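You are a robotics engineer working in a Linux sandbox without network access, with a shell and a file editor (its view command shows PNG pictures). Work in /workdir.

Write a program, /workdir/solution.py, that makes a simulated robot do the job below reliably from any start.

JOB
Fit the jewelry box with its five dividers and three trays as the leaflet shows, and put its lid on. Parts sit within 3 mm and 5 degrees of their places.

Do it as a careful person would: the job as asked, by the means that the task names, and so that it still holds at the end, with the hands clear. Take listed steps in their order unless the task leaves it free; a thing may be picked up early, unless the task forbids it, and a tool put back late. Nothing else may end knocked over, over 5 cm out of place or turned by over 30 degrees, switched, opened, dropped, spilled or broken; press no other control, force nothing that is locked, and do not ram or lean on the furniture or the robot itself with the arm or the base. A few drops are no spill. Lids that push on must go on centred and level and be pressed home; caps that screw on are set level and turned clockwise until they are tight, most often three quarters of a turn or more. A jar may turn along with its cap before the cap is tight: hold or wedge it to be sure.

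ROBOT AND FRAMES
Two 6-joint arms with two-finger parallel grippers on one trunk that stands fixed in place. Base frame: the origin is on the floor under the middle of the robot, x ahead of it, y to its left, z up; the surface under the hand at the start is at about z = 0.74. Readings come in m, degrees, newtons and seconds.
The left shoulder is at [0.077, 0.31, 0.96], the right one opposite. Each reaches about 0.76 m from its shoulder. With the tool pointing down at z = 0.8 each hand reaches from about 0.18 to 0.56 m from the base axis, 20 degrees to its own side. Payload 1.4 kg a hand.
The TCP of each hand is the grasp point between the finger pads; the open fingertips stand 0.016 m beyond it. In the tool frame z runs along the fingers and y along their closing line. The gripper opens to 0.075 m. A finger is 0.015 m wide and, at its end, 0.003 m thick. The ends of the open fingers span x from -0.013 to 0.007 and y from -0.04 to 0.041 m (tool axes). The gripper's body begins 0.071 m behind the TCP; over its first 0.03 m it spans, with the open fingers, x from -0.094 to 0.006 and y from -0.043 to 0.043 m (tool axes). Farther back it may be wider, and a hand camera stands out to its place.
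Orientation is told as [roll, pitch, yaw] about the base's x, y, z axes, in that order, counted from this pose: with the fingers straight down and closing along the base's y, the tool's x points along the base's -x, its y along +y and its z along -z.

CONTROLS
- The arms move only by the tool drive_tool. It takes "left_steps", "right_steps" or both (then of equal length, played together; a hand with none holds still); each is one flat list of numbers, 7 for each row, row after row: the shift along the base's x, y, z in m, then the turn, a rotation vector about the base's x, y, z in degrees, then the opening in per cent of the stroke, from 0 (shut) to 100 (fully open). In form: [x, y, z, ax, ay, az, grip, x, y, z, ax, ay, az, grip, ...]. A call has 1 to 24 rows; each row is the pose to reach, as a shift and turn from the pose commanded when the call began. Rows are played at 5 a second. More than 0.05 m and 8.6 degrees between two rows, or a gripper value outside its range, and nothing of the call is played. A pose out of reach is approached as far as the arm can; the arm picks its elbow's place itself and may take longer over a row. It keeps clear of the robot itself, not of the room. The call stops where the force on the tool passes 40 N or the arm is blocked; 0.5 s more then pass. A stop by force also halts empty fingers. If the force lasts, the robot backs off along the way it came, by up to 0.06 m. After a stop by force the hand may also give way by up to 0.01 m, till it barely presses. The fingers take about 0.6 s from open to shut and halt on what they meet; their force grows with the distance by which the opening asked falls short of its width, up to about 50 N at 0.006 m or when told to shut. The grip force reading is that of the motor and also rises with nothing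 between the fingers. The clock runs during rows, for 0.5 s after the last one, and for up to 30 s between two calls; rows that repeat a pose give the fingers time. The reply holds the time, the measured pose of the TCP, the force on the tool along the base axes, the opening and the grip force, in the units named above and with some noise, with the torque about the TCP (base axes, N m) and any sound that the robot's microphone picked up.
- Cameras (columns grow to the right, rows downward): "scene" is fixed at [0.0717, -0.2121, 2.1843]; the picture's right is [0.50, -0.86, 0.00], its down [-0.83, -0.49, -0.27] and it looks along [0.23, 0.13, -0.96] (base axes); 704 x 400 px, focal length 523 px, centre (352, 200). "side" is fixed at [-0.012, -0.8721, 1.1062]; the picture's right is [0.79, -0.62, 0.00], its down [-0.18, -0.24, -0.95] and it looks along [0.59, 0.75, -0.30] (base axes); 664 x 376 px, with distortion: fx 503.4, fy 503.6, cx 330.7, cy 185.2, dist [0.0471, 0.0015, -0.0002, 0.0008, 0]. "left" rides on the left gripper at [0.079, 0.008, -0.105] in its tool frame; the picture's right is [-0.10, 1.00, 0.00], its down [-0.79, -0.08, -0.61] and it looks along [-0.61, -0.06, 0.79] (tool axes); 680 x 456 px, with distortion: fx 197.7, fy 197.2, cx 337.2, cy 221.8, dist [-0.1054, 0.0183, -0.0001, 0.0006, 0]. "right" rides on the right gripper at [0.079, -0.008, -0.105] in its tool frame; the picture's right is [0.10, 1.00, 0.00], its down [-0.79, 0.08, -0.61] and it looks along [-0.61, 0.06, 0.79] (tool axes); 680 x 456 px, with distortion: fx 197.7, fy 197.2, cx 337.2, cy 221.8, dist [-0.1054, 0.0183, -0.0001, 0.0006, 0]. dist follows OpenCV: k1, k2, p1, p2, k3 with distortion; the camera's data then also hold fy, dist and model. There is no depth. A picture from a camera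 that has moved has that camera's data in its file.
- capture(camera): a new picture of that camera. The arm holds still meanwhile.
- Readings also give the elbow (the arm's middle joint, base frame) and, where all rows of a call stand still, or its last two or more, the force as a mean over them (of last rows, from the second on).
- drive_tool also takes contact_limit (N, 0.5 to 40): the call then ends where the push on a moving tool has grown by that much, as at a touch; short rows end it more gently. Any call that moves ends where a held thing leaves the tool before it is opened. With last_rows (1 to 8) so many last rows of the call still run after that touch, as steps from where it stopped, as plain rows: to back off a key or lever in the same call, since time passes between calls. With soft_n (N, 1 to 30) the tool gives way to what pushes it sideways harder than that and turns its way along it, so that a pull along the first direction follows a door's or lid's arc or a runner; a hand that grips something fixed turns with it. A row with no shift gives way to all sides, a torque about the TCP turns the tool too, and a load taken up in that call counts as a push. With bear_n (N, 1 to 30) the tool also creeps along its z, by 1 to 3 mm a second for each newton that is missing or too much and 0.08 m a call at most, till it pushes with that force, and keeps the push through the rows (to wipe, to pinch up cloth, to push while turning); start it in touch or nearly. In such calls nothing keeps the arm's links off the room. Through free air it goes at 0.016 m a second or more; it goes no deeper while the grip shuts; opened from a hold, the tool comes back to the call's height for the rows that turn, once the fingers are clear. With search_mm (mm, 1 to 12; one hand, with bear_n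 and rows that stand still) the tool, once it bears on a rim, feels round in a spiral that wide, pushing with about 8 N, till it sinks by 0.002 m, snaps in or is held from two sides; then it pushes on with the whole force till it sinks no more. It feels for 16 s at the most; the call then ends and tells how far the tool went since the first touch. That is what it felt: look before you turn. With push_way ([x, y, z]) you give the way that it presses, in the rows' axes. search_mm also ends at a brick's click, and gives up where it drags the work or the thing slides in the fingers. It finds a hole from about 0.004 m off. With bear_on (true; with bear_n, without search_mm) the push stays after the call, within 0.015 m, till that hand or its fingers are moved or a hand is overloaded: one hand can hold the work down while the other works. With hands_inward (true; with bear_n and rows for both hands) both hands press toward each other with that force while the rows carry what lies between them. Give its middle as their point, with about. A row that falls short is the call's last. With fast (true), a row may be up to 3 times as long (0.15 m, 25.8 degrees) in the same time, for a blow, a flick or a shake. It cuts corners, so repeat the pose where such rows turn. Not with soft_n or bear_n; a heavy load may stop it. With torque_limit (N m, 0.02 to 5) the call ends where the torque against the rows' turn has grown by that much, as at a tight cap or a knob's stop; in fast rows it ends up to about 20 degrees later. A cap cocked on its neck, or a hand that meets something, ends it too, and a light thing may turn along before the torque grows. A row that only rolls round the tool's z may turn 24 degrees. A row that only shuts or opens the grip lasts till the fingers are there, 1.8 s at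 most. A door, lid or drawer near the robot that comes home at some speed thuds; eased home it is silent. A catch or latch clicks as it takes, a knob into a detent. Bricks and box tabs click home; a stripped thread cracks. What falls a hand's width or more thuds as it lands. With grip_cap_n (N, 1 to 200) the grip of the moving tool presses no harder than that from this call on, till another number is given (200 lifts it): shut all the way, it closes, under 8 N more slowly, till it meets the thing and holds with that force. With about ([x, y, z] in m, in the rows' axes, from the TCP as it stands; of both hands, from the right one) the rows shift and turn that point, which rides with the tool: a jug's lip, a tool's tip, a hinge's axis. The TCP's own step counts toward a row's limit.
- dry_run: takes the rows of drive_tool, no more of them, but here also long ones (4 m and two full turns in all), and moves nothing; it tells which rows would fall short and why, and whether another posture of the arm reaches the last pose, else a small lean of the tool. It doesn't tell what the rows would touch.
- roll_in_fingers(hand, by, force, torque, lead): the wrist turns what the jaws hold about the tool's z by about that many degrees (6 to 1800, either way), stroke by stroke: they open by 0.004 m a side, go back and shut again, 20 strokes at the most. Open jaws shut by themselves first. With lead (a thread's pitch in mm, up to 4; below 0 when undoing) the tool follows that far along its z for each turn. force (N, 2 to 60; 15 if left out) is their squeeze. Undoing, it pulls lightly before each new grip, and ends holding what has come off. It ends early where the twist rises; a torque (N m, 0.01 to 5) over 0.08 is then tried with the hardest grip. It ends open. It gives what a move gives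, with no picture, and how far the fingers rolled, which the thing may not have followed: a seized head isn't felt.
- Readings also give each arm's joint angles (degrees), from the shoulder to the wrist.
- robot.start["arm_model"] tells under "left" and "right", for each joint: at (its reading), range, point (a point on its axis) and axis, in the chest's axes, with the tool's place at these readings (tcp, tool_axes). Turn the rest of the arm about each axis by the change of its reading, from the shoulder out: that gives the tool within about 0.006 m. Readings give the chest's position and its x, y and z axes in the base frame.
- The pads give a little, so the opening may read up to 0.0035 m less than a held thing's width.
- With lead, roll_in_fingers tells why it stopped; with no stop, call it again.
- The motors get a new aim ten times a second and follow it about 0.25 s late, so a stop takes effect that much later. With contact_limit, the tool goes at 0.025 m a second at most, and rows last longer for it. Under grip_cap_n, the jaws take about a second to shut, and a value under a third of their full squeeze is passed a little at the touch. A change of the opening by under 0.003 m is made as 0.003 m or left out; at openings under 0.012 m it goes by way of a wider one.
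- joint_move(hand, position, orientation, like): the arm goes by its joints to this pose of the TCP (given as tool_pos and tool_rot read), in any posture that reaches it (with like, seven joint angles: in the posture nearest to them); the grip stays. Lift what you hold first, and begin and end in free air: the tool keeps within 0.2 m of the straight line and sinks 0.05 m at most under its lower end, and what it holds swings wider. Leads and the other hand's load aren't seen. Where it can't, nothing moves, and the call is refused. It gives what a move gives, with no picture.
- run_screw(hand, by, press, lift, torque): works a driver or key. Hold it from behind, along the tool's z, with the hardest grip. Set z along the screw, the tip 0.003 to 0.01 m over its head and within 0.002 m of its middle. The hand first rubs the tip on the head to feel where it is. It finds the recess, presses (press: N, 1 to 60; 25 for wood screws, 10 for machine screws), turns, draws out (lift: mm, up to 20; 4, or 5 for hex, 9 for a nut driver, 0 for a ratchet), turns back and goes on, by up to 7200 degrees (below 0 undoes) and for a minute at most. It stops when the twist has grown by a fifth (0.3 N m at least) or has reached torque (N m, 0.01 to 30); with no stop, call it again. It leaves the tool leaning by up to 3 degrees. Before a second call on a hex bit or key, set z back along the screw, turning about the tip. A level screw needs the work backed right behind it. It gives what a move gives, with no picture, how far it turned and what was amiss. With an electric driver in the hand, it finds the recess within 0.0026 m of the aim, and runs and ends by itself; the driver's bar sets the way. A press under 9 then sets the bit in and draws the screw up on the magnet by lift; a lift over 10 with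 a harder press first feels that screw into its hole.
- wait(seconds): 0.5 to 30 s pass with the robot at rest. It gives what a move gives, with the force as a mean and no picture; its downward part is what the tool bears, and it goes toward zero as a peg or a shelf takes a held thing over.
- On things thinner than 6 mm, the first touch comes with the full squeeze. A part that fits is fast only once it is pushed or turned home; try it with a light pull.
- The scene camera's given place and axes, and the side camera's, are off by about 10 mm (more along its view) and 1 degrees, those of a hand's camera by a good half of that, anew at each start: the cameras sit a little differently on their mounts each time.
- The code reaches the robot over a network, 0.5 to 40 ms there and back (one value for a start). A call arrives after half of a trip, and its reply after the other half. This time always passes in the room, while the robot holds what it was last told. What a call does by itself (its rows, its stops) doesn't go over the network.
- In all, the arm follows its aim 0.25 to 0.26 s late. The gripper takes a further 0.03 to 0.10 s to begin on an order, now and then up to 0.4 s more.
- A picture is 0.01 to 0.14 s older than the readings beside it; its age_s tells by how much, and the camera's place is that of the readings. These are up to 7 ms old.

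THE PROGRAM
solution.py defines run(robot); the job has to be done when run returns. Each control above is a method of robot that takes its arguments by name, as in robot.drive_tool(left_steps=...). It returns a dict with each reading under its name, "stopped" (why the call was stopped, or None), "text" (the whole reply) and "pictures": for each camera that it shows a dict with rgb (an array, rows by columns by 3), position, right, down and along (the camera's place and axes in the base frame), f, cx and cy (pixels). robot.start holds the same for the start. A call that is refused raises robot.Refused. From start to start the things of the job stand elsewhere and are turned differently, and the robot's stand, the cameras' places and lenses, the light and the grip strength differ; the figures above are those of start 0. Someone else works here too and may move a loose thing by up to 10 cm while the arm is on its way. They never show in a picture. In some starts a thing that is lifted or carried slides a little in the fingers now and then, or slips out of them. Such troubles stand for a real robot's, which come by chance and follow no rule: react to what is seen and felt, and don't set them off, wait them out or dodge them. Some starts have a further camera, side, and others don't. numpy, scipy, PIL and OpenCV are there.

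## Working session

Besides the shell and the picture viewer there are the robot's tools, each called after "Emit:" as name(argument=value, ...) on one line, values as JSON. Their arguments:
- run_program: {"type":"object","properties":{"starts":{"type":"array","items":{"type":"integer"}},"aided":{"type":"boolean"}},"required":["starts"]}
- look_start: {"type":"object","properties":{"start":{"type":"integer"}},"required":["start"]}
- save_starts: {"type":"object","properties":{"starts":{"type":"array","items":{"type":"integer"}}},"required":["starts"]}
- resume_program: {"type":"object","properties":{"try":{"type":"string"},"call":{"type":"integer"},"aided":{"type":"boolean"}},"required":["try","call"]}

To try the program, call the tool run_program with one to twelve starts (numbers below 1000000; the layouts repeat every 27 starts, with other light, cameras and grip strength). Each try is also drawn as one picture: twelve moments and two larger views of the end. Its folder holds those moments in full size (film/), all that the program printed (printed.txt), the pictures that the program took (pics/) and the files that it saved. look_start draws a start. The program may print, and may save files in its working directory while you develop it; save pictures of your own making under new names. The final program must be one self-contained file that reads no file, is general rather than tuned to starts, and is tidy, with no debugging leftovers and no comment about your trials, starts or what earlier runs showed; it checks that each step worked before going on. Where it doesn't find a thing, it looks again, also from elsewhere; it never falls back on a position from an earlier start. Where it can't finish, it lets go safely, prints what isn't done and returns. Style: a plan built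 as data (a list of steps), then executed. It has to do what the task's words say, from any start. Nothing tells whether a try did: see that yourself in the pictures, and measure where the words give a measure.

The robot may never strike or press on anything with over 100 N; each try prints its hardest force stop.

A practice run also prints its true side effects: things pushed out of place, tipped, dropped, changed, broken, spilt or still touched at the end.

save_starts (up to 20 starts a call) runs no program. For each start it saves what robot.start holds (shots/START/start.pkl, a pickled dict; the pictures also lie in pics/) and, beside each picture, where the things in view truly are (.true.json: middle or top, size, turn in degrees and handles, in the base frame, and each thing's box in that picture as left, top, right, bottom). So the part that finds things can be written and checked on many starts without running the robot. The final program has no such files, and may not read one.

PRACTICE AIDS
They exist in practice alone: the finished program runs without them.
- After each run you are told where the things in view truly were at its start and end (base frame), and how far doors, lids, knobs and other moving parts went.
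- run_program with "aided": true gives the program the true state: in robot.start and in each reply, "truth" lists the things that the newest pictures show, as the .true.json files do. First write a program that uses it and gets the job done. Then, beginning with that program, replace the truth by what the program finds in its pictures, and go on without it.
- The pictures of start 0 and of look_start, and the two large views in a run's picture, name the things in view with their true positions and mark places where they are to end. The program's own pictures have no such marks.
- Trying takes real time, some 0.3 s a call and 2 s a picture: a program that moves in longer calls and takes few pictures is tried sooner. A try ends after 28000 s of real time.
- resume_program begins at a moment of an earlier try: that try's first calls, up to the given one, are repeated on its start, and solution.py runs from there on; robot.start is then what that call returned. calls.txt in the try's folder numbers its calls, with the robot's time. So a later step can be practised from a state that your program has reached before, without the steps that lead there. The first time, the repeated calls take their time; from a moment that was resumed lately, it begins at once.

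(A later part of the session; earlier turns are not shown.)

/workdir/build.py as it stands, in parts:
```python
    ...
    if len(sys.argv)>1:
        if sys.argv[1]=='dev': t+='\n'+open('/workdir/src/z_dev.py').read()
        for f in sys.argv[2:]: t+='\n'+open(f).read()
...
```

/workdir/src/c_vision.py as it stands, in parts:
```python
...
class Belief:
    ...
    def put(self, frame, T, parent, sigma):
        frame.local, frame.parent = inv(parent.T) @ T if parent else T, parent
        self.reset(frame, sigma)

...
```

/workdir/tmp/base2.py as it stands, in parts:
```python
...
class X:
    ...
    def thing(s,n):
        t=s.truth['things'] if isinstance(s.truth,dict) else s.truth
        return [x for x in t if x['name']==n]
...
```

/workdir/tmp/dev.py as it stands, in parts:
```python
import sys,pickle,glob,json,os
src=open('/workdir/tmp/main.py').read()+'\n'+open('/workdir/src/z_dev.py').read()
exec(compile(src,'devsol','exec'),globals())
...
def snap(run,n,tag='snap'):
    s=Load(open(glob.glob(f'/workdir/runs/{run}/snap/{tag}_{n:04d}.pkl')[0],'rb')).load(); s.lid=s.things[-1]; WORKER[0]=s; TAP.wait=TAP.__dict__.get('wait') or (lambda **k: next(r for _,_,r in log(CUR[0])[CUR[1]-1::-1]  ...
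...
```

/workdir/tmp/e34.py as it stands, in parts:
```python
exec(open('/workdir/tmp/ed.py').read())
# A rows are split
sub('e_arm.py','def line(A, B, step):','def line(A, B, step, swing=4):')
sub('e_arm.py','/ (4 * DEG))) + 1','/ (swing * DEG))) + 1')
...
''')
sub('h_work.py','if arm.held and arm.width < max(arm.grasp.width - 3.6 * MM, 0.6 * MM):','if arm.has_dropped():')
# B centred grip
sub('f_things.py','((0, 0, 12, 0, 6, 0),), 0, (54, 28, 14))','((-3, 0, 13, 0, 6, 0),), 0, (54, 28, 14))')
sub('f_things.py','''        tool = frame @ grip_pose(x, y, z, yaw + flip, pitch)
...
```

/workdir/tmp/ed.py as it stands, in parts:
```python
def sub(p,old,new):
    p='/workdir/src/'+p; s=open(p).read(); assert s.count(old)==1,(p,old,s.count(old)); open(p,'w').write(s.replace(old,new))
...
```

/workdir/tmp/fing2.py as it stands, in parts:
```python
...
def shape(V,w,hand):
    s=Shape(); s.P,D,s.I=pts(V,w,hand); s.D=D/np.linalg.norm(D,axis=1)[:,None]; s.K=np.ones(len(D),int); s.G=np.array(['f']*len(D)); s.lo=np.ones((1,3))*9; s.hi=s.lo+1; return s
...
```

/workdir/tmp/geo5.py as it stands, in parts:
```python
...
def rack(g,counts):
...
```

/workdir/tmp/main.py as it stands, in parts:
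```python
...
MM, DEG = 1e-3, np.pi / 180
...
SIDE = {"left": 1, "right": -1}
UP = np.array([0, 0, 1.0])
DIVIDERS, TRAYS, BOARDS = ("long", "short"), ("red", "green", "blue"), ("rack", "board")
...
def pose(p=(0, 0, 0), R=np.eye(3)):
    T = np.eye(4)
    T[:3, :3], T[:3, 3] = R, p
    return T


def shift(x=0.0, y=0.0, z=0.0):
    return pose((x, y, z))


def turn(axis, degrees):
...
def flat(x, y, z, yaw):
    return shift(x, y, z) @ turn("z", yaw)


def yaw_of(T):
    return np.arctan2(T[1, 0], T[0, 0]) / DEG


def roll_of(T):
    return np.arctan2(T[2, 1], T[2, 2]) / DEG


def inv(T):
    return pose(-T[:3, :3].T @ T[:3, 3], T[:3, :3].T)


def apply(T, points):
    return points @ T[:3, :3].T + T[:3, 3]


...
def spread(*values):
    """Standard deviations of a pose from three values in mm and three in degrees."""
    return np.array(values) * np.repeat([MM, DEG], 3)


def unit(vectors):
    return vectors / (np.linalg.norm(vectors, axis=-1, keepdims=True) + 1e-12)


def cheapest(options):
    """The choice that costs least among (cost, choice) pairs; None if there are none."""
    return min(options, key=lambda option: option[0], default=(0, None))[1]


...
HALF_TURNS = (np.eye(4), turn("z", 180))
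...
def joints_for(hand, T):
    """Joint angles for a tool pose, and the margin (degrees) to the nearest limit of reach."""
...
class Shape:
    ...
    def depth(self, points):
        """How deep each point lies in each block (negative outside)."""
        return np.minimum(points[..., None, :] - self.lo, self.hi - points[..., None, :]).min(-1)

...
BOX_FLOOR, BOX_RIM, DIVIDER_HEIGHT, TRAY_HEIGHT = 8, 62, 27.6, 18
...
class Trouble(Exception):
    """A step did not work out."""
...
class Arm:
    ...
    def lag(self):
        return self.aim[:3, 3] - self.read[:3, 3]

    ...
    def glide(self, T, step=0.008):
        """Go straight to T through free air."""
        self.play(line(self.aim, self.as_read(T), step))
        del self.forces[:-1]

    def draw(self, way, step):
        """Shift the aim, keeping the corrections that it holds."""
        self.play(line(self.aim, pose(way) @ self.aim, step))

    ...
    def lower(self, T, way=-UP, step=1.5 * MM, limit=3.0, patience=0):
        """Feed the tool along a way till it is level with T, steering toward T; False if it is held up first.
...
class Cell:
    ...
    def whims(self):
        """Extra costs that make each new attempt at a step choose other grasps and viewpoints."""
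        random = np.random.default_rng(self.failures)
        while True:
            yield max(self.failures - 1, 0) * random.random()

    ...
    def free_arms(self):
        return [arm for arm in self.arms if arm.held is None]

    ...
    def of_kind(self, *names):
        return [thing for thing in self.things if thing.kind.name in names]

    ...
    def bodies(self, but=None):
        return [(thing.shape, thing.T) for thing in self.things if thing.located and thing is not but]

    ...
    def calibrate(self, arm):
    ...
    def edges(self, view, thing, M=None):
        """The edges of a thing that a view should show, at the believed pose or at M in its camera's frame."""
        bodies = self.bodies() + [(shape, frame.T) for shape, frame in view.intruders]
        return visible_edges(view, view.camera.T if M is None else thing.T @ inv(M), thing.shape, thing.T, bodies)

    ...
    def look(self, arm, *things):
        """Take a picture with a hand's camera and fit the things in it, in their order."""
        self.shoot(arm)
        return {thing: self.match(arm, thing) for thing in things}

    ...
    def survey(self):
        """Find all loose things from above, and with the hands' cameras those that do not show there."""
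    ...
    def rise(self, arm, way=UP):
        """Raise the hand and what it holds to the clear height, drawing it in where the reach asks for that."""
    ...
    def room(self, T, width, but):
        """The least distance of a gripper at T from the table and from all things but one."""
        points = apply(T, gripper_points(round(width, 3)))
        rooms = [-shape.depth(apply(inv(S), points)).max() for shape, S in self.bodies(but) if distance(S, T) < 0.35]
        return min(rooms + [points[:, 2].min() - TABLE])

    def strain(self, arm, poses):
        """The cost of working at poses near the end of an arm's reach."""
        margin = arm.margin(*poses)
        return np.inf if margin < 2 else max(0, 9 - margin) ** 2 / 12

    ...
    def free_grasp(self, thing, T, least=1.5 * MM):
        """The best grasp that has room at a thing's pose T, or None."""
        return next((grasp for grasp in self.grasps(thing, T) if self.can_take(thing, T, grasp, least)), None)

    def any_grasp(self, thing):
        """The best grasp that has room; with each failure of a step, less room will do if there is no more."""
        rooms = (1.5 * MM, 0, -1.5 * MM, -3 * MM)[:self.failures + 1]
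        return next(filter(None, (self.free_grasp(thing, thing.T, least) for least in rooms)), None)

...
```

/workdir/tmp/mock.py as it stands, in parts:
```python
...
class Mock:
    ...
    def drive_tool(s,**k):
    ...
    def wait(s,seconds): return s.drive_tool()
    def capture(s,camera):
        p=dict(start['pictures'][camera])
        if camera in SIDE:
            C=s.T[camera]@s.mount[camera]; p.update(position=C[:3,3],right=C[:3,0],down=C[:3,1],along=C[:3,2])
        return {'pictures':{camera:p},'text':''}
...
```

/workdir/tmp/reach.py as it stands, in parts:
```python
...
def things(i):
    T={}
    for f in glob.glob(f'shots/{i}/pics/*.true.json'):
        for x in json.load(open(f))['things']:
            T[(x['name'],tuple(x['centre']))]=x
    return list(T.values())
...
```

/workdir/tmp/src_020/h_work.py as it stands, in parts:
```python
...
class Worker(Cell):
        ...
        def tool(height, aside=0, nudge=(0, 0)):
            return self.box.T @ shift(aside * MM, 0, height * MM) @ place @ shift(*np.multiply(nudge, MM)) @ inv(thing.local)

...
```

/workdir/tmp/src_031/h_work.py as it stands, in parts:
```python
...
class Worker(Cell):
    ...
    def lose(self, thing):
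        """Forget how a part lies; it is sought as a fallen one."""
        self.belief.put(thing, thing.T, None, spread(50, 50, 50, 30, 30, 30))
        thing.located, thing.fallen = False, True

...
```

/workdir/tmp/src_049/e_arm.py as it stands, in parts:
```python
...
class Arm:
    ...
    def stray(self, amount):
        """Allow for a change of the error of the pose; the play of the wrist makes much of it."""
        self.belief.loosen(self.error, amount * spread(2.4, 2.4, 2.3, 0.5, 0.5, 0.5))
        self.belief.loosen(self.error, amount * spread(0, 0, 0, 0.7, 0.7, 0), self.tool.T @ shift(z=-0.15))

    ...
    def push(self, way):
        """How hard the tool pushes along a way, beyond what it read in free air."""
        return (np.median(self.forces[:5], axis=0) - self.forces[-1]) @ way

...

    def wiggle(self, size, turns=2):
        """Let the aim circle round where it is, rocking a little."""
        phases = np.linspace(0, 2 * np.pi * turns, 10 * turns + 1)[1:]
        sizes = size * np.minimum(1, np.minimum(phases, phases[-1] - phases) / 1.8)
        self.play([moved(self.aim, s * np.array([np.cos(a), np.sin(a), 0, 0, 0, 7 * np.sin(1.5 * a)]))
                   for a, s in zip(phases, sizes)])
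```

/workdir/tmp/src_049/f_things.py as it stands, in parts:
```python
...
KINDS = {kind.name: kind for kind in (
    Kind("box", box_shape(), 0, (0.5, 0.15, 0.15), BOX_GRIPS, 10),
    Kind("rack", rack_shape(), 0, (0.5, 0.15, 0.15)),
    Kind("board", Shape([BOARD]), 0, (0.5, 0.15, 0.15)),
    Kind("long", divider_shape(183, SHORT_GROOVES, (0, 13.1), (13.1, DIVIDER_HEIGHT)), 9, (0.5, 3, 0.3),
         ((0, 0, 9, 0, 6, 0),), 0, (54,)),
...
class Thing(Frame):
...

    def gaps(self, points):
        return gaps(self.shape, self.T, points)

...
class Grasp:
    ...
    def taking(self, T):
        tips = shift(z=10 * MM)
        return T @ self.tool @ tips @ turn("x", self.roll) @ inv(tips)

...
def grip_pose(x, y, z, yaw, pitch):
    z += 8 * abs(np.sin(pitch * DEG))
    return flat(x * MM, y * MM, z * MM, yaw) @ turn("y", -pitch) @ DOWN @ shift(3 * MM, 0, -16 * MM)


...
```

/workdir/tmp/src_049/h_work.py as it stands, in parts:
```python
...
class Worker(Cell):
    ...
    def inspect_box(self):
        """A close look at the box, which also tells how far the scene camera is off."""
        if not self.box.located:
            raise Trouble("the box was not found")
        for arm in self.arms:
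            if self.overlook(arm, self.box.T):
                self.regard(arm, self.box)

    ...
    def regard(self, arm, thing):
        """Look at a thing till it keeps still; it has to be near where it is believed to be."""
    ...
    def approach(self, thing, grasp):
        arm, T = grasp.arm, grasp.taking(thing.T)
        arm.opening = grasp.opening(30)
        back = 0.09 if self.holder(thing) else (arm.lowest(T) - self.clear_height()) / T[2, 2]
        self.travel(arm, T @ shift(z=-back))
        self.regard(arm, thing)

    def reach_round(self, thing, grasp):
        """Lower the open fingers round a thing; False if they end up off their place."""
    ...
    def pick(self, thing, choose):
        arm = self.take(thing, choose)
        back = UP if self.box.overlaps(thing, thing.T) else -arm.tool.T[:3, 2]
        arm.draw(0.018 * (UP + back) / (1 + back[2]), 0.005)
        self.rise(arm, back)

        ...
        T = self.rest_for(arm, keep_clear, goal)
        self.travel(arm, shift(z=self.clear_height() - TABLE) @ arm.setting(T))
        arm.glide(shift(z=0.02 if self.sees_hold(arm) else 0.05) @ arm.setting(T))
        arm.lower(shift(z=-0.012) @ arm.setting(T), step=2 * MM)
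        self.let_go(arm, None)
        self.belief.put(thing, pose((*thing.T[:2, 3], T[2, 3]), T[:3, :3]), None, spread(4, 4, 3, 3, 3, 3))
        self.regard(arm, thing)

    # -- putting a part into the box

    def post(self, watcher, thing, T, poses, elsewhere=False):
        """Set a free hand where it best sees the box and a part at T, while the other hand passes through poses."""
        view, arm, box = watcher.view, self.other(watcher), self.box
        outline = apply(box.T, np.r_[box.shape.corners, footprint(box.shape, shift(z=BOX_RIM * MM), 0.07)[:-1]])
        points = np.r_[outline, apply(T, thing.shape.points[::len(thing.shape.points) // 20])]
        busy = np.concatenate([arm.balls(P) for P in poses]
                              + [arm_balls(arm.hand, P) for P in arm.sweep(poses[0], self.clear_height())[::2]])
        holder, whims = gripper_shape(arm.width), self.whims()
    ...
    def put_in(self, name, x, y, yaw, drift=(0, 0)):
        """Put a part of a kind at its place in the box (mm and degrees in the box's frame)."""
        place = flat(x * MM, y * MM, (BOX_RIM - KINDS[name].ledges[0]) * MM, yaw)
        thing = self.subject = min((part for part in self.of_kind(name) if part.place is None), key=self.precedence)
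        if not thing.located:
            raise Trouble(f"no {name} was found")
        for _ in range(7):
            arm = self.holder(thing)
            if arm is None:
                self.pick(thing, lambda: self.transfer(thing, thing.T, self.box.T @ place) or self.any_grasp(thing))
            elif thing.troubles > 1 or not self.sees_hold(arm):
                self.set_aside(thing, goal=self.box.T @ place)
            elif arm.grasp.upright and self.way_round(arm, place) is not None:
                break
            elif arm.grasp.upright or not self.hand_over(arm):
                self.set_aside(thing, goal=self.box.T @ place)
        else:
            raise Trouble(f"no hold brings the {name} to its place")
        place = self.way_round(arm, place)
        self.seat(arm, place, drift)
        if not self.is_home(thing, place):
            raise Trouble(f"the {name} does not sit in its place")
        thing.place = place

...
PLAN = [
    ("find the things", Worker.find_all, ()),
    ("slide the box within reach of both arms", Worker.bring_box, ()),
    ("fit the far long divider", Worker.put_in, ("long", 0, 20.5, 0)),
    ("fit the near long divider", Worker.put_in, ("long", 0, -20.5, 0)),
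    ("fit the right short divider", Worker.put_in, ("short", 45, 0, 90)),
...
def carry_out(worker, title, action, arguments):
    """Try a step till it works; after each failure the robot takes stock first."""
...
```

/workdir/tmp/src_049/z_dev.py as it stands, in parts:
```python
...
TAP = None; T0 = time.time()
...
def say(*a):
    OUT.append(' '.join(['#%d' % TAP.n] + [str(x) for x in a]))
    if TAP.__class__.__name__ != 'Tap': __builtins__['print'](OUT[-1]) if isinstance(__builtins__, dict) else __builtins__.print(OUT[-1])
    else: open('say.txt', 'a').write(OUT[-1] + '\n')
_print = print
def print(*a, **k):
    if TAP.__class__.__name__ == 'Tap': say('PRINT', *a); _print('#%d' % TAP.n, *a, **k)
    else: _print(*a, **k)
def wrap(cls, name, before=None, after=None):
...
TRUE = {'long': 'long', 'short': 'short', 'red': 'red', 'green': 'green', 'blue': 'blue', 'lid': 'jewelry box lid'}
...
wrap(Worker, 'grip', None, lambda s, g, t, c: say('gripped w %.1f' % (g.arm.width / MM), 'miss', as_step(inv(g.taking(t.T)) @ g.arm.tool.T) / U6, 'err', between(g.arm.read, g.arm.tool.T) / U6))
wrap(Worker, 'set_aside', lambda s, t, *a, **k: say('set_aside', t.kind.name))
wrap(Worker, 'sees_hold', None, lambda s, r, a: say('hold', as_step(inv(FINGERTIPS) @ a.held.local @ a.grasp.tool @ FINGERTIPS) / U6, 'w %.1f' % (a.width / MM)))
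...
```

```bash
cd /workdir && cat > tmp/p_050.py <<'EOF'
exec(open('/workdir/tmp/ed.py').read())
sub('h_work.py','''    # -- putting a part into the box
''','''    def drags(self, thing):
        """The level shifts, short ones first, that lead a divider past all other things to where it can be taken."""
        points = apply(thing.T, thing.shape.points) + 2 * MM * UP

        def overlap(way):
            return max(shape.depth(apply(inv(S), points + way)).max() for shape, S in self.bodies(but=thing))
        for length, bearing in itertools.product((0.03, 0.06), (90, 270, 45, 135, 225, 315, 0, 180)):
            way = length * turn("z", yaw_of(thing.T) + bearing)[:3, 0]
            if (max(overlap(way * t) for t in np.linspace(0.2, 1, 5)) < max(overlap(0 * way), 0) + 0.5 * MM
                    and self.free_grasp(thing, pose(0.7 * way) @ thing.T)):
                yield way

    def touch_for(self, thing, way):
        """How shut fingers best stand on the middle of a divider to draw it along a way; None if they cannot."""
        middle, options = pose(apply(thing.T, thing.shape.bounds.mean(0))), []
        choices = itertools.product(self.free_arms(), range(0, 360, 30), range(0, 46, 15))
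        for (arm, yaw, pitch), whim in zip(choices, self.whims()):
            P = middle @ grip_pose(0, 0, 3, yaw, pitch)
            poses = P, pose(way) @ P, P @ shift(z=-0.06)
            cost = self.strain(arm, poses) + (pitch / 15) ** 2 + whim
            if cost < np.inf and all(self.room(Q, 0, thing) > 2 * MM for Q in poses):
                options.append((cost, Grasp(arm, inv(thing.T) @ P, 0, 0, cost)))
        return cheapest(options)

    def drag_clear(self, thing):
        """Draw a divider that lies flat away from whatever keeps the fingers from its edges."""
        plans = ((way, self.touch_for(thing, way)) for way in self.drags(thing))
        way, touch = next((plan for plan in plans if plan[1]), (None, None))
        if touch is None:
            return
        arm = touch.arm
        self.approach(thing, touch)
        arm.opening = 0
        arm.glide(touch.taking(thing.T) @ shift(z=-0.03), 0.012)
        self.regard(arm, thing)
        arm.lower(touch.taking(thing.T) @ shift(z=0.012), touch.taking(thing.T)[:3, 2], 2 * MM, limit=5)
        arm.draw(way, 0.003)
        self.belief.put(thing, pose(0.8 * way) @ thing.T, None, spread(8, 1, 8, 3, 8, 2))
        arm.draw(0.03 * UP, 0.007)
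        self.rise(arm)
        self.regard(arm, thing)

    # -- putting a part into the box
''')
sub('h_work.py','''            raise Trouble(f"no {name} was found")
''','''            raise Trouble(f"no {name} was found")
        if thing.lies_flat() and self.free_grasp(thing, thing.T, 0) is None:
            self.drag_clear(thing)
''')
sub('f_things.py','''    def gaps(self, points):
''','''    def lies_flat(self):
        """Whether it is a loose divider that lies on one of its faces."""
        return self.kind.name in DIVIDERS and self.parent is None and abs(self.T[2, 1]) > np.cos(20 * DEG)

    def gaps(self, points):
''')
sub('z_dev.py','''wrap(Worker, 'set_aside',''','''wrap(Worker, 'touch_for', None, lambda s, r, t, way: say('touch', way / MM, r and (r.arm.hand, r.cost, joints_for(r.arm.hand, r.taking(t.T))[0])))
wrap(Worker, 'drag_clear', lambda s, t: say('drag from', apply(t.T, t.shape.bounds.mean(0)) / MM, yaw_of(t.T), roll_of(t.T)), lambda s, r, t: say('drag to', apply(t.T, t.shape.bounds.mean(0)) / MM, yaw_of(t.T), roll_of(t.T), [(x['centre'], x['tilt']) for x in TAP.truth if x['name'].startswith(TRUE[t.kind.name])]))
wrap(Arm, 'draw', None, lambda a, r, way, step: say('drew', way / MM, 'F', a.forces[-1], 'lag', a.lag() / MM) if a.held is None and a.opening == 0 else None)
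wrap(Worker, 'set_aside',''')
EOF
python tmp/p_050.py && cat > tmp/x_2012.py <<'EOF'
def _run(robot):
    pics = {c: robot.capture(camera=c)['pictures'][c] for c in ('scene',)}
    z = [0.0] * 6 + [100.0]
    robot.drive_tool(left_steps=z * 4, right_steps=z * 4)
    pics.update({c: robot.capture(camera=c)['pictures'][c] for c in SIDE})
    robot.start = dict(robot.wait(seconds=0.5), pictures=pics)
    w = Worker(robot)
    for a in w.arms: w.calibrate(a)
    for t, (_, _, (name, x, y, yaw, *_)) in zip(w.things[3:7], PLAN[2:6]):
        t.place = flat(x * MM, y * MM, (BOX_RIM - KINDS[name].ledges[0]) * MM, yaw)
        w.belief.put(t, w.box.T @ t.place, w.box, spread(.8, .8, 1, 1, 1, 1)); t.located = True
    t = w.things[7]
    w.belief.put(t, flat(0.402, 0.415, 0.76, -96), None, spread(1, 1, 1, 1, 1, 1)); w.lose(t); t.fallen = False; t.parent = w.box
    w.survey(); w.inspect_box(); w.box_site = w.box.T
    w.belief.put(t, flat(0.402, 0.415, 0.76, -96), None, spread(1, 1, 1, 1, 1, 1)); w.lose(t)
    w.survey()
    carry_out(w, *PLAN[6])
    carry_out(w, "clear the hands", Worker.finish, ())
EOF
python build.py && cat > tmp/t_drag.py <<'EOF'
exec(open('/workdir/tmp/dev.py').read())
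import time
run='048_start229'
n=sorted(int(x[-8:-4]) for x in glob.glob(f'/workdir/runs/{run}/snap/step_*'))[0]
s=snap(run,n,'step')
t=s.things[5]
def lay(B,x,y,z,yaw,roll=90):
    return B@flat(x*MM,y*MM,z*MM,yaw)@turn('x',roll)@pose(-t.shape.bounds.mean(0))
for d in s.of_kind(*DIVIDERS):
    d.located=d is t
cases={'board edge':lay(s.rack.T,0,-160-15.5,3,0),'board side':lay(s.rack.T,140+15.5,-60,3,90),'box out near':lay(s.box.T,0,-70-15,3,0),'box out far':lay(s.box.T,0,70+15,3,0),'box out end':lay(s.box.T,-115,0,3,90),
 'box in':lay(s.box.T,0,44,11,0),'box corner':lay(s.box.T,26,-44,11,0),'box across':lay(s.box.T,-70,0,11,70),'by posts':lay(s.rack.T,56,-72,12,90)}
for k,T in cases.items():
    t.local=T; t0=time.time()
    g=s.free_grasp(t,T,0); t1=time.time()
    plan=next(((w,x) for w in s.drags(t) for x in [s.touch_for(t,w)] if x),None) if g is None else None
    _print(k,t.lies_flat(),'grasp',g and (g.roll,round(g.cost,1)),'plan',plan and plan[0]/MM,'%.1f %.1f s'%(t1-t0,time.time()-t1))
EOF
python tmp/t_drag.py
```

```text
2060 lines
#0 touch [-29.9   2.4   0. ] ('left', 0.0, array([ -0.3,  33.7, 114.6,  31.6,  90. ,  -0.3]))
board edge True grasp None plan [-29.9   2.4   0. ] 2.0 0.7 s
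#0 touch [ -2.4 -29.9   0. ] ('left', 0.0, array([16.5, 51.4, 81.4, 47.2, 90. , 76.5]))
board side True grasp None plan [ -2.4 -29.9   0. ] 2.3 0.7 s
#0 touch [-58.9  11.2   0. ] None
#0 touch [-33.8  49.6   0. ] None
#0 touch [-49.6 -33.8   0. ] None
box out near True grasp None plan None 2.0 13.7 s
#0 touch [ 58.9 -11.2   0. ] None
#0 touch [ 33.8 -49.6   0. ] None
#0 touch [49.6 33.8  0. ] None
box out far True grasp None plan None 1.6 12.4 s
#0 touch [ 58.9 -11.2   0. ] None
#0 touch [-58.9  11.2   0. ] None
box out end True grasp None plan None 1.5 6.8 s
#0 touch [-58.9  11.2   0. ] None
box in True grasp None plan None 1.6 5.6 s
#0 touch [ 58.9 -11.2   0. ] None
#0 touch [49.6 33.8  0. ] None
box corner True grasp None plan None 1.8 6.3 s
box across True grasp (21, 16.2) plan None 1.5 0.0 s
by posts True grasp (-9, 3.2) plan None 0.4 0.0 s
```

```bash
cd /workdir && cat > tmp/p_051.py <<'EOF'
exec(open('/workdir/tmp/ed.py').read())
sub('h_work.py','''        middle, options = pose(apply(thing.T, thing.shape.bounds.mean(0))), []
        choices = itertools.product(self.free_arms(), range(0, 360, 30), range(0, 46, 15))
        for (arm, yaw, pitch), whim in zip(choices, self.whims()):
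            P = middle @ grip_pose(0, 0, 3, yaw, pitch)
            poses = P, pose(way) @ P, P @ shift(z=-0.06)
            cost = self.strain(arm, poses) + (pitch / 15) ** 2 + whim
            if cost < np.inf and all(self.room(Q, 0, thing) > 2 * MM for Q in poses):
                options.append((cost, Grasp(arm, inv(thing.T) @ P, 0, 0, cost)))
        return cheapest(options)
''','''        middle, options = flat(*apply(thing.T, thing.shape.bounds.mean(0)), yaw_of(thing.T)), []
        choices = itertools.product(self.free_arms(), range(0, 360, 30), range(0, 46, 15), range(-24, 25, 8))
        for (arm, yaw, pitch, roll), whim in zip(choices, self.whims()):
            touch = Grasp(arm, inv(thing.T) @ middle @ grip_pose(0, 0, 3, yaw, pitch), 0, roll, whim)
            P = touch.taking(thing.T)
            poses = P, pose(way) @ P, P @ shift(z=-0.06)
            touch.cost += self.strain(arm, poses) + (pitch / 15) ** 2 + (roll / 12) ** 2
            if touch.cost < np.inf and all(self.room(Q, 0, thing) > 2 * MM for Q in poses):
                options.append((touch.cost, touch))
        return cheapest(options)
''')
EOF
python tmp/p_051.py && python build.py && python tmp/t_drag.py; python build.py dev tmp/x_2012.py
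```

```text
2061 lines
#0 touch [-29.9   2.4   0. ] ('left', 0.0, array([  7.4,  27.3, 126.1,  26.6,  90. , -87.1]))
board edge True grasp None plan [-29.9   2.4   0. ] 1.5 1.0 s
#0 touch [ -2.4 -29.9   0. ] ('left', np.float64(0.08538325987219819), array([ 16.5,  47.8,  88.3,  43.9,  90. , 101.9]))
board side True grasp None plan [ -2.4 -29.9   0. ] 1.5 0.9 s
#0 touch [-58.9  11.2   0. ] ('right', np.float64(2.294166039512688), array([ 59.3,  39.4, 106.7,  21.5, 100.2, -51.1]))
box out near True grasp None plan [-58.9  11.2   0. ] 1.7 8.8 s
#0 touch [ 58.9 -11.2   0. ] None
#0 touch [ 33.8 -49.6   0. ] ('right', 1.7777777777777777, array([26.3, 64.2, 58.2, 47.8, 77.3, 38.1]))
box out far True grasp None plan [ 33.8 -49.6   0. ] 1.5 9.0 s
#0 touch [ 58.9 -11.2   0. ] ('left', 0.0, array([ 22. ,  42.6,  98.1,  39.2,  90. , 101.3]))
box out end True grasp None plan [ 58.9 -11.2   0. ] 1.5 6.8 s
#0 touch [-58.9  11.2   0. ] ('left', 0.4444444444444444, array([ 44.5,  60.1,  63. ,  50.2,  94.4, -56.5]))
box in True grasp None plan [-58.9  11.2   0. ] 1.6 5.9 s
#0 touch [ 58.9 -11.2   0. ] ('right', 0.4444444444444444, array([ 44.1,  53.3,  76.1,  55.2,  83.5, -35.5]))
box corner True grasp None plan [ 58.9 -11.2   0. ] 1.8 6.1 s
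box across True grasp (21, 16.2) plan None 1.5 0.0 s
by posts True grasp (-9, 3.2) plan None 0.4 0.0 s
2218 lines
```

Emit:
resume_program(try="049_start2012", call=427, aided=true)

```text
start 2012: the program ran to its end; ended at 877 s after 298 calls; force stops 0; side effects: none; picture: runs/050_start2012/film.png
truly, at the start (base frame, m): jewelry box middle [0.472, 0.084, 0.771], turned -74.0 degrees; long divider middle [0.545, 0.4, 0.763], turned -96.0 degrees; long divider middle [0.593, 0.396, 0.763], turned -96.0 degrees; short divider middle [0.402, 0.415, 0.763], turned -96.0 degrees; short divider middle [0.45, 0.41, 0.763], turned -96.0 degrees; short divider middle [0.498, 0.405, 0.763], turned -96.0 degrees; red-lined tray middle [0.375, -0.406, 0.756], turned 143.0 degrees; green-lined tray middle [0.376, -0.119, 0.758], turned -139.0 degrees; blue-lined tray middle [0.518, -0.105, 0.758], turned -53.0 degrees; jewelry box lid middle [0.64, -0.267, 0.766], turned -4.0 degrees; tray board middle [0.494, -0.229, 0.744], turned -82.0 degrees; divider board middle [0.521, 0.403, 0.749], turned -96.0 degrees
truly, at the end (base frame, m): jewelry box middle [0.35, 0.063, 0.771], turned -80.0 degrees; long divider middle [0.371, 0.066, 0.762], turned 100.0 degrees; long divider middle [0.33, 0.059, 0.762], turned -80.0 degrees; short divider middle [0.343, 0.107, 0.762], turned -170.0 degrees; short divider middle [0.359, 0.018, 0.762], turned -170.0 degrees; short divider middle [0.35, 0.062, 0.762], turned -170.0 degrees; red-lined tray middle [0.375, -0.406, 0.756], turned 143.0 degrees; green-lined tray middle [0.376, -0.119, 0.758], turned -139.0 degrees; blue-lined tray middle [0.518, -0.105, 0.758], turned -53.0 degrees; jewelry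 box lid middle [0.64, -0.267, 0.766], turned -4.0 degrees; divider board middle [0.535, 0.4, 0.749], turned -96.0 degrees; tray board middle [0.494, -0.229, 0.744], turned -82.0 degrees
#62 fit the left short divider: no grasp reaches the short
#127 fit the left short divider: the fingers missed the short
#298 end t=877 real=1536
```

```bash
cd /workdir && cut -c1-260 runs/050_start2012/say.txt | grep -v "   lower" | head -90; uptime
```

```text
#6 survey box(360,88,-79) rack(525,425,-95) board(502,-192,99) red(387,-372,141) green(385,-90,42) blue(525,-75,128) lid(642,-235,177)
#9 look L:box 0.94/450/s2
#11 look L:box 0.93/447/s0
#16 look R:box 0.93/454/s2
#22 look L:box 0.87/251/s1 L:rack 0.98/286/s2
#25 look L:box 0.90/248/s0 L:rack 0.98/307/s0
#28 look L:box 0.94/391/s1
#28 verdicts 36 2 74/1.00(r84 p-1 z743) 69/1.00(r85 p-0 z743) 54/0.99(r95 p-3 z746) 52/1.00(r90 p-1 z744) 51/0.99(r90 p-0 z743) 50/1.00(r85 p-0 z743) 50/0.99(r94 p-3 z745)
#30 look L:short 1.00/55/s0
#30 examined short at [340.  412.5] True [344.9 423.5 743.7] tilt 85 ['L:short 1.00/55/s0'] ERR [0.8 1.5 0.8] [([0.347, 0.42, 0.743], 90), ([0.358, 0.018, 0.762], 0), ([0.35, 0.062, 0.762], 0)]
#30 survey box(350,66,-79) rack(522,406,-95) board(493,-216,99) short(331,425,85) red(374,-396,141) green(375,-112,41) blue(516,-97,127) lid(632,-259,176)
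#30 ==== put_in ('short', -45, 0, 90) t=553 real=912
#30 drag from [344.9 423.5 743.7] 84.52742368203477 84.60388241712312
#30 touch [-29.9   2.9   0. ] ('left', 0.0, array([-29.6,  31.5, 118.5,  30. ,  90. ,  54.9]))
#30 approach short left pitch 85 roll 0 w 0.0 cost 0.0 [331.2 424.8 742.4] 85
#33 look L:short 1.00/170/s1
#36 look L:short 0.99/120/s1
#56 drew [-29.9   2.9   0. ] F [ 3.6 -0.3  6. ] lag [-17.    1.7  -3.9]
#57 drew [ 0.  0. 30.] F [-0.7 -0.4 -1.4] lag [-3.3  0.9  1.6]
#58 drew [ 0.   0.  56.7] F [ 0.8  0.3 -0.5] lag [-6.5 -1.2  0.7]
#60 look L:short 1.00/111/s6
#62 look L:short 1.00/105/s0
#62 drag to [338.1 424.5 744.3] 84.56608509806404 88.10187081707633 [([0.345, 0.42, 0.743], 90), ([0.358, 0.018, 0.762], 0), ([0.35, 0.062, 0.762], 0)]
#62 PRINT fit the left short divider: no grasp reaches the short
#69 look L:box 0.86/210/s1 L:rack 0.98/267/s0
#72 look L:box 0.85/240/s0 L:rack 0.99/255/s1
#75 look L:box 0.95/380/s1
#75 verdicts 36 2 50/1.00(r90 p-0 z742) 49/0.99(r90 p-1 z743) 48/1.00(r84 p-0 z742) 47/1.00(r84 p-0 z743) 47/1.00(r91 p-1 z743) 47/1.00(r84 p0 z742) 45/0.97(r97 p-2 z744)
#77 look L:short 0.99/46/s0
#77 examined short at [337.5 412.5] True [342.  423.2 742.4] tilt 90 ['L:short 0.99/46/s0'] ERR [ 1.   1.4 -0.2] [([0.345, 0.42, 0.743], 90), ([0.358, 0.018, 0.762], 0), ([0.35, 0.062, 0.762], 0)]
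#77 survey box(348,66,-80) rack(521,406,-95) board(492,-218,99) short(328,424,85) red(371,-398,141) green(374,-113,41) blue(514,-98,127) lid(631,-259,176)
#77 ==== put_in ('short', -45, 0, 90) t=620 real=1029
#77 drag from [342.  423.2 742.4] 84.99292630511974 89.7416811179332
#77 touch [-29.9   2.6   0. ] ('left', 0.0, array([-29.9,  31.2, 119.4,  29.4,  90. ,  55.1]))
#77 approach short left pitch 90 roll 0 w 0.0 cost 0.0 [328.2 424.4 742.3] 85
#80 look L:short 1.00/167/s0
#83 look L:short 0.99/120/s1
#103 drew [-29.9   2.6   0. ] F [ 4.1  0.3 12.3] lag [-23.9   0.7  -3.7]
#104 drew [ 0.  0. 30.] F [-0.2  0.  -1.4] lag [-3.5  0.6  1.8]
#105 drew [ 0.   0.  57.7] F [ 0.4 -0.3 -0.3] lag [-6.8 -0.6  1.6]
#107 look L:short 1.00/103/s6
#109 look L:short 1.00/103/s0
#109 drag to [334.1 424.4 742.7] 84.70314658289857 90.12440703501522 [([0.343, 0.42, 0.743], 90), ([0.358, 0.018, 0.762], 0), ([0.35, 0.062, 0.762], 0)]
#109 approach short left pitch 90 roll 0 w 27.6 cost 0.0 [320.4 425.6 742.7] 85
#112 look L:short 1.00/161/s1
#115 look L:short 1.00/177/s0
#125 look L:short 0.99/177/s0
#127 PRINT fit the left short divider: the fingers missed the short
#134 look L:box?- L:rack 0.98/273/s1
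#137 look L:box?- L:rack 0.98/264/s0
#140 look L:box 0.95/41/s1
#140 verdicts 36 2 81/1.00(r90 p-1 z746) 71/0.99(r95 p-3 z751) 62/1.00(r90 p-1 z746) 62/1.00(r90 p-1 z746) 62/1.00(r89 p-2 z747) 61/1.00(r89 p-2 z747) 61/1.00(r86 p-1 z746)
#142 look L:short 1.00/98/s0
#142 examined short at [332.5 412.5] True [328.8 424.  746.1] tilt 90 ['L:short 1.00/98/s0'] ERR [ 0.2 -1.5  3.5] [([0.34, 0.42, 0.743], 90), ([0.358, 0.018, 0.762], 0), ([0.35, 0.062, 0.762], 0)]
#142 survey box(347,67,-79) rack(524,404,-96) board(491,-218,99) short(315,425,86) red(372,-398,141) green(372,-113,41) blue(515,-98,127) lid(632,-258,177)
#142 ==== put_in ('short', -45, 0, 90) t=713 real=1189
#142 approach short left pitch 90 roll 0 w 27.6 cost 0.2 [315.  424.9 746. ] 86
#145 look L:short 1.00/163/s1
#148 look L:short 1.00/177/s0
#159 look L:short 1.00/177/s0
#160 gripped w 26.9 miss [-0.  -0.6  2.2 -0.2 -0.2 -0.2] err [-12.4   0.9   0.5  -1.    0.5  -1.3]
#164 look L:short 0.93/123/s0
#164 hold [ 0.8  0.  -2.6  1.9 -0.4  0.1] w 26.9
#164 meeting left [ 444.6 -198.9  934.1] [ 36.6  74.8  47.8 -26.6  21.4  84.6] taker [17.3 12.7 96.5 58.1 98.  31.4] gap 44
#166 approach short right pitch 15 roll 0 w 6.0 cost 1.2 [ 402.8 -201.   920.3] -14
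#169 look R:short 0.99/57/s2 R:green 0.98/64/s2 R:blue 1.00/76/s1
#171 look R:short 0.97/56/s0 R:green 0.99/94/s6 R:blue 1.00/147/s1
#174 look R:short 0.98/48/s1 R:green 0.97/363/s1 R:blue 0.97/234/s1
#185 look R:short 0.94/48/s0 R:green 0.99/335/s0 R:blue 0.98/356/s0
#186 gripped w 5.1 miss [-1.   0.4 -0.4 -0.2 -0.1  0.1] err [-1.7  4.6 -1.2 -0.4  2.3  2.2]
#193 look R:short 0.96/44/s0
#193 hold [ 1.3 -0.2  0.2  0.4  0.6  0.1] w 5.1
#196 look L:box 0.89/474/s2
#200 watch R:short 0.94/37/s0 R:box 0.95/505/s4 L:box 0.88/330/s0 L:short 0.98/112/s1 rel [ 6.5 -3.1 76.9 -0.  -1.3 -0. ] ERR [0.4 0.1 0.7]
#207 watch R:short 1.00/44/s0 R:box 0.96/507/s2 L:box 0.90/344/s0 L:short 0.90/47/s1 rel [ 0.4 -1.5 62.  -0.4 -0.  -0.1] ERR [0.5 0.8 0.8]
#214 watch R:short 1.00/42/s0 R:box 0.88/526/s1 L:box 0.90/353/s0 L:short 0.97/35/s0 rel [ 0.2 -1.6 58.2 -0.2 -0.   0.2] ERR [ 0.1 -0.4 -0. ]
#230 watch R:short 1.00/39/s0 R:box 0.95/529/s3 L:box 0.91/341/s0 L:short 0.94/41/s0 rel [-2.2  1.  54.3  0.1  0.5 -0.2] ERR [ 0.4 -0.3  0.1]
#242 watch R:short 1.00/40/s0 R:box 0.91/520/s0 L:box 0.92/319/s0 L:short 0.93/43/s1 rel [-0.1 -0.4 61.4 -0.2  0.   0.1] ERR [ 0.6 -0.3  0.2]
#247 watch R:short 1.00/49/s0 R:box 0.93/531/s3 L:box 0.90/354/s0 L:short 0.97/34/s0 rel [ 1.3 -1.6 55.5 -0.3 -0.   0.1] ERR [ 0.2 -0.2  0.3]
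#262 watch R:short 0.97/46/s0 R:box 0.93/520/s1 L:box 0.93/376/s0 L:short 1.00/34/s1 rel [ 0.5  0.5 48.8  0.7 -0.1  0. ] ERR [ 0.  -0.4  0.6]
#289 watch R:short?- R:box 0.95/368/s0 L:box 0.89/336/s0 L:short?- rel [ 0.4  0.5  0.4 -0.1 -0.   0. ] ERR [-0.1 -0.3  0.2]
#295 watch R:box 0.92/505/s1 L:box 0.89/439/s0 R:short 1.00/68/s0 L:short?- rel [ 0.5  0.4  0.2 -0.1  0.1 -0. ] ERR [ 0.  -0.3  0. ]
#295 truth [('long ', 0.7, 21.2, 22.0, 0), ('long ', 0.5, -20.4, 22.0, 0), ('short', -44.5, 0.7, 22.0, 0), ('short', 45.9, 1.0, 22.0, 0), ('short', 1.0, -0.2, 22.0, 0)]
#298 PRINT end t=877 real=1536
 10:00:01 up 21:12,  0 users,  load average: 0.02, 0.09, 0.24
```

```bash
cd /workdir && cat > tmp/p_052.py <<'EOF'
exec(open('/workdir/tmp/ed.py').read())
sub('e_arm.py','''    def wiggle(self,''','''    def wipe(self, way, force):
        """Draw the tool along a level way while it presses down, then take up the slack of its soft joints."""
        end = self.read[:3, 3] + way
        for _ in range(30):
            if (end - self.read[:3, 3]) @ way < 0:
                break
            self.draw(4 * MM * unit(way) + np.clip(self.push(-UP) - force, -2, 3) * 0.3 * MM * UP, 0.005)
        self.draw(-self.lag() * [1, 1, 0], 0.008)
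        self.stray(2)

    def wiggle(self,''')
sub('h_work.py','''        arm.draw(way, 0.003)
        self.belief.put(thing, pose(0.8 * way) @ thing.T, None, spread(8, 1, 8, 3, 8, 2))
''','''        arm.wipe(way + 8 * MM * unit(way), 4)
        self.belief.put(thing, pose(way) @ thing.T, None, spread(8, 1, 8, 3, 8, 2))
''')
EOF
python tmp/p_052.py && python - <<'EOF'
s=open('/workdir/tmp/x_2012.py').read()
s=s.replace('''    carry_out(w, *PLAN[6])
    carry_out(w, "clear the hands", Worker.finish, ())
''','''    try:
        w.drag_clear(t)
        w.pick(t, lambda: w.any_grasp(t))
    except Trouble as e:
        print(e); w.wait_ = w.look(w.arms[0])
        say([(x['centre'], x['tilt']) for x in TAP.truth if x['name'].startswith('short')])
''')
open('/workdir/tmp/x_2012.py','w').write(s)
EOF
python build.py dev tmp/x_2012.py
```

```text
2232 lines
```

Emit:
resume_program(try="049_start2012", call=427, aided=true)

```text
start 2012: the program ran to its end; ended at 610 s after 102 calls; force stops 0; side effects: jewelry board l is still touched; picture: runs/051_start2012/film.png
truly, at the start (base frame, m): jewelry box middle [0.472, 0.084, 0.771], turned -74.0 degrees; long divider middle [0.545, 0.4, 0.763], turned -96.0 degrees; long divider middle [0.593, 0.396, 0.763], turned -96.0 degrees; short divider middle [0.402, 0.415, 0.763], turned -96.0 degrees; short divider middle [0.45, 0.41, 0.763], turned -96.0 degrees; short divider middle [0.498, 0.405, 0.763], turned -96.0 degrees; red-lined tray middle [0.375, -0.406, 0.756], turned 143.0 degrees; green-lined tray middle [0.376, -0.119, 0.758], turned -139.0 degrees; blue-lined tray middle [0.518, -0.105, 0.758], turned -53.0 degrees; jewelry box lid middle [0.64, -0.267, 0.766], turned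 -4.0 degrees; tray board middle [0.494, -0.229, 0.744], turned -82.0 degrees; divider board middle [0.521, 0.403, 0.749], turned -96.0 degrees
truly, at the end (base frame, m): jewelry box middle [0.35, 0.062, 0.771], turned -80.0 degrees; long divider middle [0.37, 0.066, 0.762], turned 100.0 degrees; long divider middle [0.33, 0.059, 0.762], turned -80.0 degrees; short divider middle [0.339, 0.42, 0.743], turned -96.0 degrees; short divider middle [0.358, 0.018, 0.762], turned -170.0 degrees; short divider middle [0.35, 0.062, 0.762], turned -170.0 degrees; red-lined tray middle [0.375, -0.406, 0.756], turned 143.0 degrees; green-lined tray middle [0.376, -0.119, 0.758], turned -139.0 degrees; blue-lined tray middle [0.518, -0.105, 0.758], turned -53.0 degrees; jewelry box lid middle [0.64, -0.267, 0.766], turned -4.0 degrees; divider board middle [0.523, 0.403, 0.749], turned -96.0 degrees; tray board middle [0.494, -0.229, 0.744], turned -82.0 degrees
#100 the fingers did not get round the short
#102 end t=610 real=198
```

```bash
cd /workdir && cut -c1-260 runs/051_start2012/say.txt | tail -48
```

```text
#6 survey box(360,88,-79) rack(525,425,-95) board(502,-192,99) red(387,-372,141) green(385,-90,41) blue(525,-75,128) lid(642,-235,177)
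#9 look L:box 0.93/451/s2
#11 look L:box 0.93/448/s0
#16 look R:box 0.93/453/s2
#22 look L:box 0.85/249/s1 L:rack 1.00/289/s2
#25 look L:box 0.88/249/s0 L:rack 0.99/306/s0
#28 look L:box 0.93/391/s1
#28 verdicts 36 2 65/1.00(r84 p-0 z742) 57/1.00(r90 p-1 z744) 51/0.97(r95 p-2 z745) 50/1.00(r92 p0 z742) 50/1.00(r85 p-0 z742) 49/1.00(r90 p-0 z742) 48/1.00(r89 p1 z742)
#30 look L:short 1.00/49/s0
#30 examined short at [340.  412.5] True [345.1 423.4 743.6] tilt 84 ['L:short 1.00/49/s0'] ERR [0.6 1.7 0.7] [([0.347, 0.42, 0.743], 90), ([0.358, 0.018, 0.762], 0), ([0.35, 0.062, 0.762], 0)]
#30 survey box(350,66,-79) rack(522,406,-95) board(493,-217,99) short(331,425,85) red(373,-397,141) green(374,-112,41) blue(516,-97,127) lid(632,-260,176)
#30 drag from [345.1 423.4 743.6] 84.5252737474415 84.34095668637883
#30 touch [-29.9   2.9   0. ] ('left', 0.0, array([-29.6,  31.5, 118.5,  30. ,  90. ,  54.9]))
#30 approach short left pitch 84 roll 0 w 0.0 cost 0.0 [331.4 424.7 742.2] 85
#33 look L:short 0.99/106/s0
#36 look L:short 0.99/77/s0
#56 drew [-4.   0.4  0.9] F [ 3.   1.1 13.5] lag [-2.9  0.8 -3.5]
#57 drew [-4.   0.4  0.9] F [1.8 1.6 9.9] lag [-6.1  0.5 -2.9]
#58 drew [-4.   0.4  0.9] F [2.3 0.3 7.4] lag [-9.4  0.7 -2.5]
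#59 drew [-4.   0.4  0.8] F [ 3.3 -0.2  4. ] lag [-10.8   0.9  -2.2]
#60 drew [-4.   0.4 -0.3] F [2.8 0.5 7.3] lag [-12.8   1.1  -2.1]
#61 drew [-4.   0.4  0.7] F [3.4 0.3 5.3] lag [-13.    1.1  -1.3]
#62 drew [-4.   0.4  0.1] F [ 2.8 -0.2  4.1] lag [-11.4   1.4  -1.5]
#63 drew [-4.   0.4 -0.2] F [1.  0.1 0.9] lag [-6.4  0.4 -0.7]
#64 drew [-4.   0.4 -0.6] F [ 1.   0.2 -0.4] lag [-3.2  0.5  0.6]
#65 drew [-4.   0.4 -0.6] F [ 1.1  0.4 -1.3] lag [-0.6  1.7  0.8]
#66 drew [ 0.6 -1.7 -0. ] F [ 0.6  1.2 -1.2] lag [-0.1  1.6  1.2]
#67 drew [ 0.  0. 30.] F [-0.7 -0.6 -2.8] lag [-2.2 -0.6  3.1]
#68 drew [ 0.   0.  55.2] F [ 0.4 -0.2 -0.8] lag [-3.3 -0.8  3. ]
#70 look L:short 1.00/113/s4
#72 look L:short 1.00/112/s0
#72 drag to [326.  425.8 743.6] 84.4009310295763 87.85388860529713 [([0.339, 0.42, 0.743], 90), ([0.358, 0.018, 0.762], 0), ([0.35, 0.062, 0.762], 0)]
#72 approach short left pitch 88 roll 0 w 27.8 cost 0.0 [312.3 427.1 743.1] 84
#75 look L:short 1.00/168/s2
#78 look L:short 1.00/178/s0
#88 look L:short 0.99/178/s1
#91 look L:short 1.00/182/s2
#100 look L:short 1.00/177/s1
#100 PRINT the fingers did not get round the short
#102 look 
#102 [([0.339, 0.42, 0.743], 90), ([0.358, 0.018, 0.762], 0), ([0.35, 0.062, 0.762], 0)]
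#102 PRINT end t=610 real=198
```

```bash
cd /workdir && python - <<'EOF'
import re
p='/workdir/src/e_arm.py'; s=open(p).read()
a=s.index('    def wipe('); b=s.index('    def wiggle(')
open(p,'w').write(s[:a]+s[b:])
p='/workdir/src/h_work.py'; s=open(p).read()
a=s.index('    def drags('); b=s.index('    # -- putting a part into the box')
new='''    def pushes(self, thing):
        """Slanting pushes on an end of a flat divider that leave it free to be taken: start, way and its pose after."""
        half = thing.shape.bounds[1, 0]
        middle = flat(*apply(thing.T, thing.shape.bounds.mean(0)), yaw_of(thing.T))

        def overlap(T):
            points = apply(T, thing.shape.points) + 2 * MM * UP
            return max(shape.depth(apply(inv(S), points)).max() for shape, S in self.bodies(but=thing))
        for length, turned, side in itertools.product((0.025, 0.045), HALF_TURNS, (-1, 1)):
            far = middle @ turned @ shift(x=half)
            poses = [far @ shift(x=gone) @ turn("z", -side * gone / (2 * half) / DEG) @ inv(far) @ thing.T
                     for gone in np.linspace(0, length, 5)]
            if max(map(overlap, poses)) < max(overlap(thing.T), 0) + MM and self.free_grasp(thing, poses[-2]):
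                start = far @ shift(-2 * half - 0.013, -0.003 * side)
                yield start, (length + 0.008) * far[:3, :3] @ [1, side, 0], poses[-1]

    def touch_for(self, thing, start, way):
        """How shut fingers best stand at a start to push a divider along a way; None if they have no room."""
        options = []
        choices = itertools.product(self.free_arms(), range(0, 360, 30), range(0, 46, 15), range(-24, 25, 8))
        for (arm, yaw, pitch, roll), whim in zip(choices, self.whims()):
            touch = Grasp(arm, inv(thing.T) @ start @ grip_pose(0, 0, 0, yaw, pitch), 0, roll, whim)
            P = touch.taking(thing.T)
            poses = P, P @ shift(z=-0.06), pose(way) @ P
            touch.cost += self.strain(arm, poses) + (pitch / 15) ** 2 + (roll / 12) ** 2
            if touch.cost < np.inf and all(self.room(Q, 0, None if Q is P else thing) > 1.5 * MM for Q in poses):
                options.append((touch.cost, touch))
        return cheapest(options)

    def push_clear(self, thing):
        """Swing an end of a flat divider away from whatever keeps the fingers from its edges."""
        plans = ((self.touch_for(thing, start, way), way, after) for start, way, after in self.pushes(thing))
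        touch, way, after = next((plan for plan in plans if plan[0]), (None, None, None))
        if touch is None:
            return
        arm, swing = touch.arm, inv(thing.T) @ after
        self.approach(thing, touch)
        arm.opening = 0
        self.reach_round(thing, touch)
        arm.lower(pose(way - 2 * MM * UP) @ touch.taking(thing.T), unit(way), 4 * MM, limit=8)
        self.belief.put(thing, thing.T @ swing, None, spread(6, 1, 5, 3, 5, 2))
        arm.draw(0.02 * UP - 0.008 * unit(way), 0.007)
        self.rise(arm)
        self.regard(arm, thing)

'''
s=s[:a]+new+s[b:]
s=s.replace('self.drag_clear(thing)','self.push_clear(thing)')
open(p,'w').write(s)
p='/workdir/src/z_dev.py'; s=open(p).read()
s=s.replace("lambda s, r, t, way: say('touch'","lambda s, r, t, start, way: say('touch'").replace("'drag_clear'","'push_clear'")
s=re.sub(r"wrap\(Arm, 'draw'.*\n","wrap(Arm, 'play', None, lambda a, r, *x, **k: say('  at', a.tool.T[:3, 3] / MM, 'F', a.forces[-1], 'lag', a.lag() / MM) if a.held is None and a.opening == 0 and a.width < 2 * MM else None)\n",s)
open(p,'w').write(s)
p='/workdir/tmp/x_2012.py'; s=open(p).read(); open(p,'w').write(s.replace('drag_clear','push_clear'))
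p='/workdir/tmp/t_drag.py'; s=open(p).read()
s=s.replace("((w,x) for w in s.drags(t) for x in [s.touch_for(t,w)] if x)","((w,x) for st,w,af in s.pushes(t) for x in [s.touch_for(t,st,w)] if x)"); open(p,'w').write(s)
EOF
python build.py && python tmp/t_drag.py; python build.py dev tmp/x_2012.py
```

```text
2063 lines
#0 touch [-35.5 -30.3   0. ] ('left', 0.0, array([  -6.4,   29.1,  124. ,   26.9,   90. , -100.9]))
board edge True grasp None plan [-35.5 -30.3   0. ] 1.6 0.9 s
board side True grasp None plan None 1.6 3.4 s
#0 touch [-61.9 -42.2   0. ] ('right', np.float64(2.033496261995436), array([  59.1,   54. ,   77.1,   48.9,   90. , -110.2]))
box out near True grasp None plan [-61.9 -42.2   0. ] 1.9 4.5 s
#0 touch [61.9 42.2  0. ] ('right', 4.0, array([16.6, 52.4, 84.8, 31.3, 68.8, 29.5]))
box out far True grasp None plan [61.9 42.2  0. ] 1.6 6.1 s
box out end True grasp None plan None 1.7 3.3 s
box in True grasp None plan None 1.8 4.0 s
#0 touch [61.9 42.2  0. ] None
box corner True grasp None plan None 2.0 2.9 s
box across True grasp (21, 16.2) plan None 1.6 0.0 s
by posts True grasp (-9, 3.2) plan None 0.4 0.0 s
2224 lines
```

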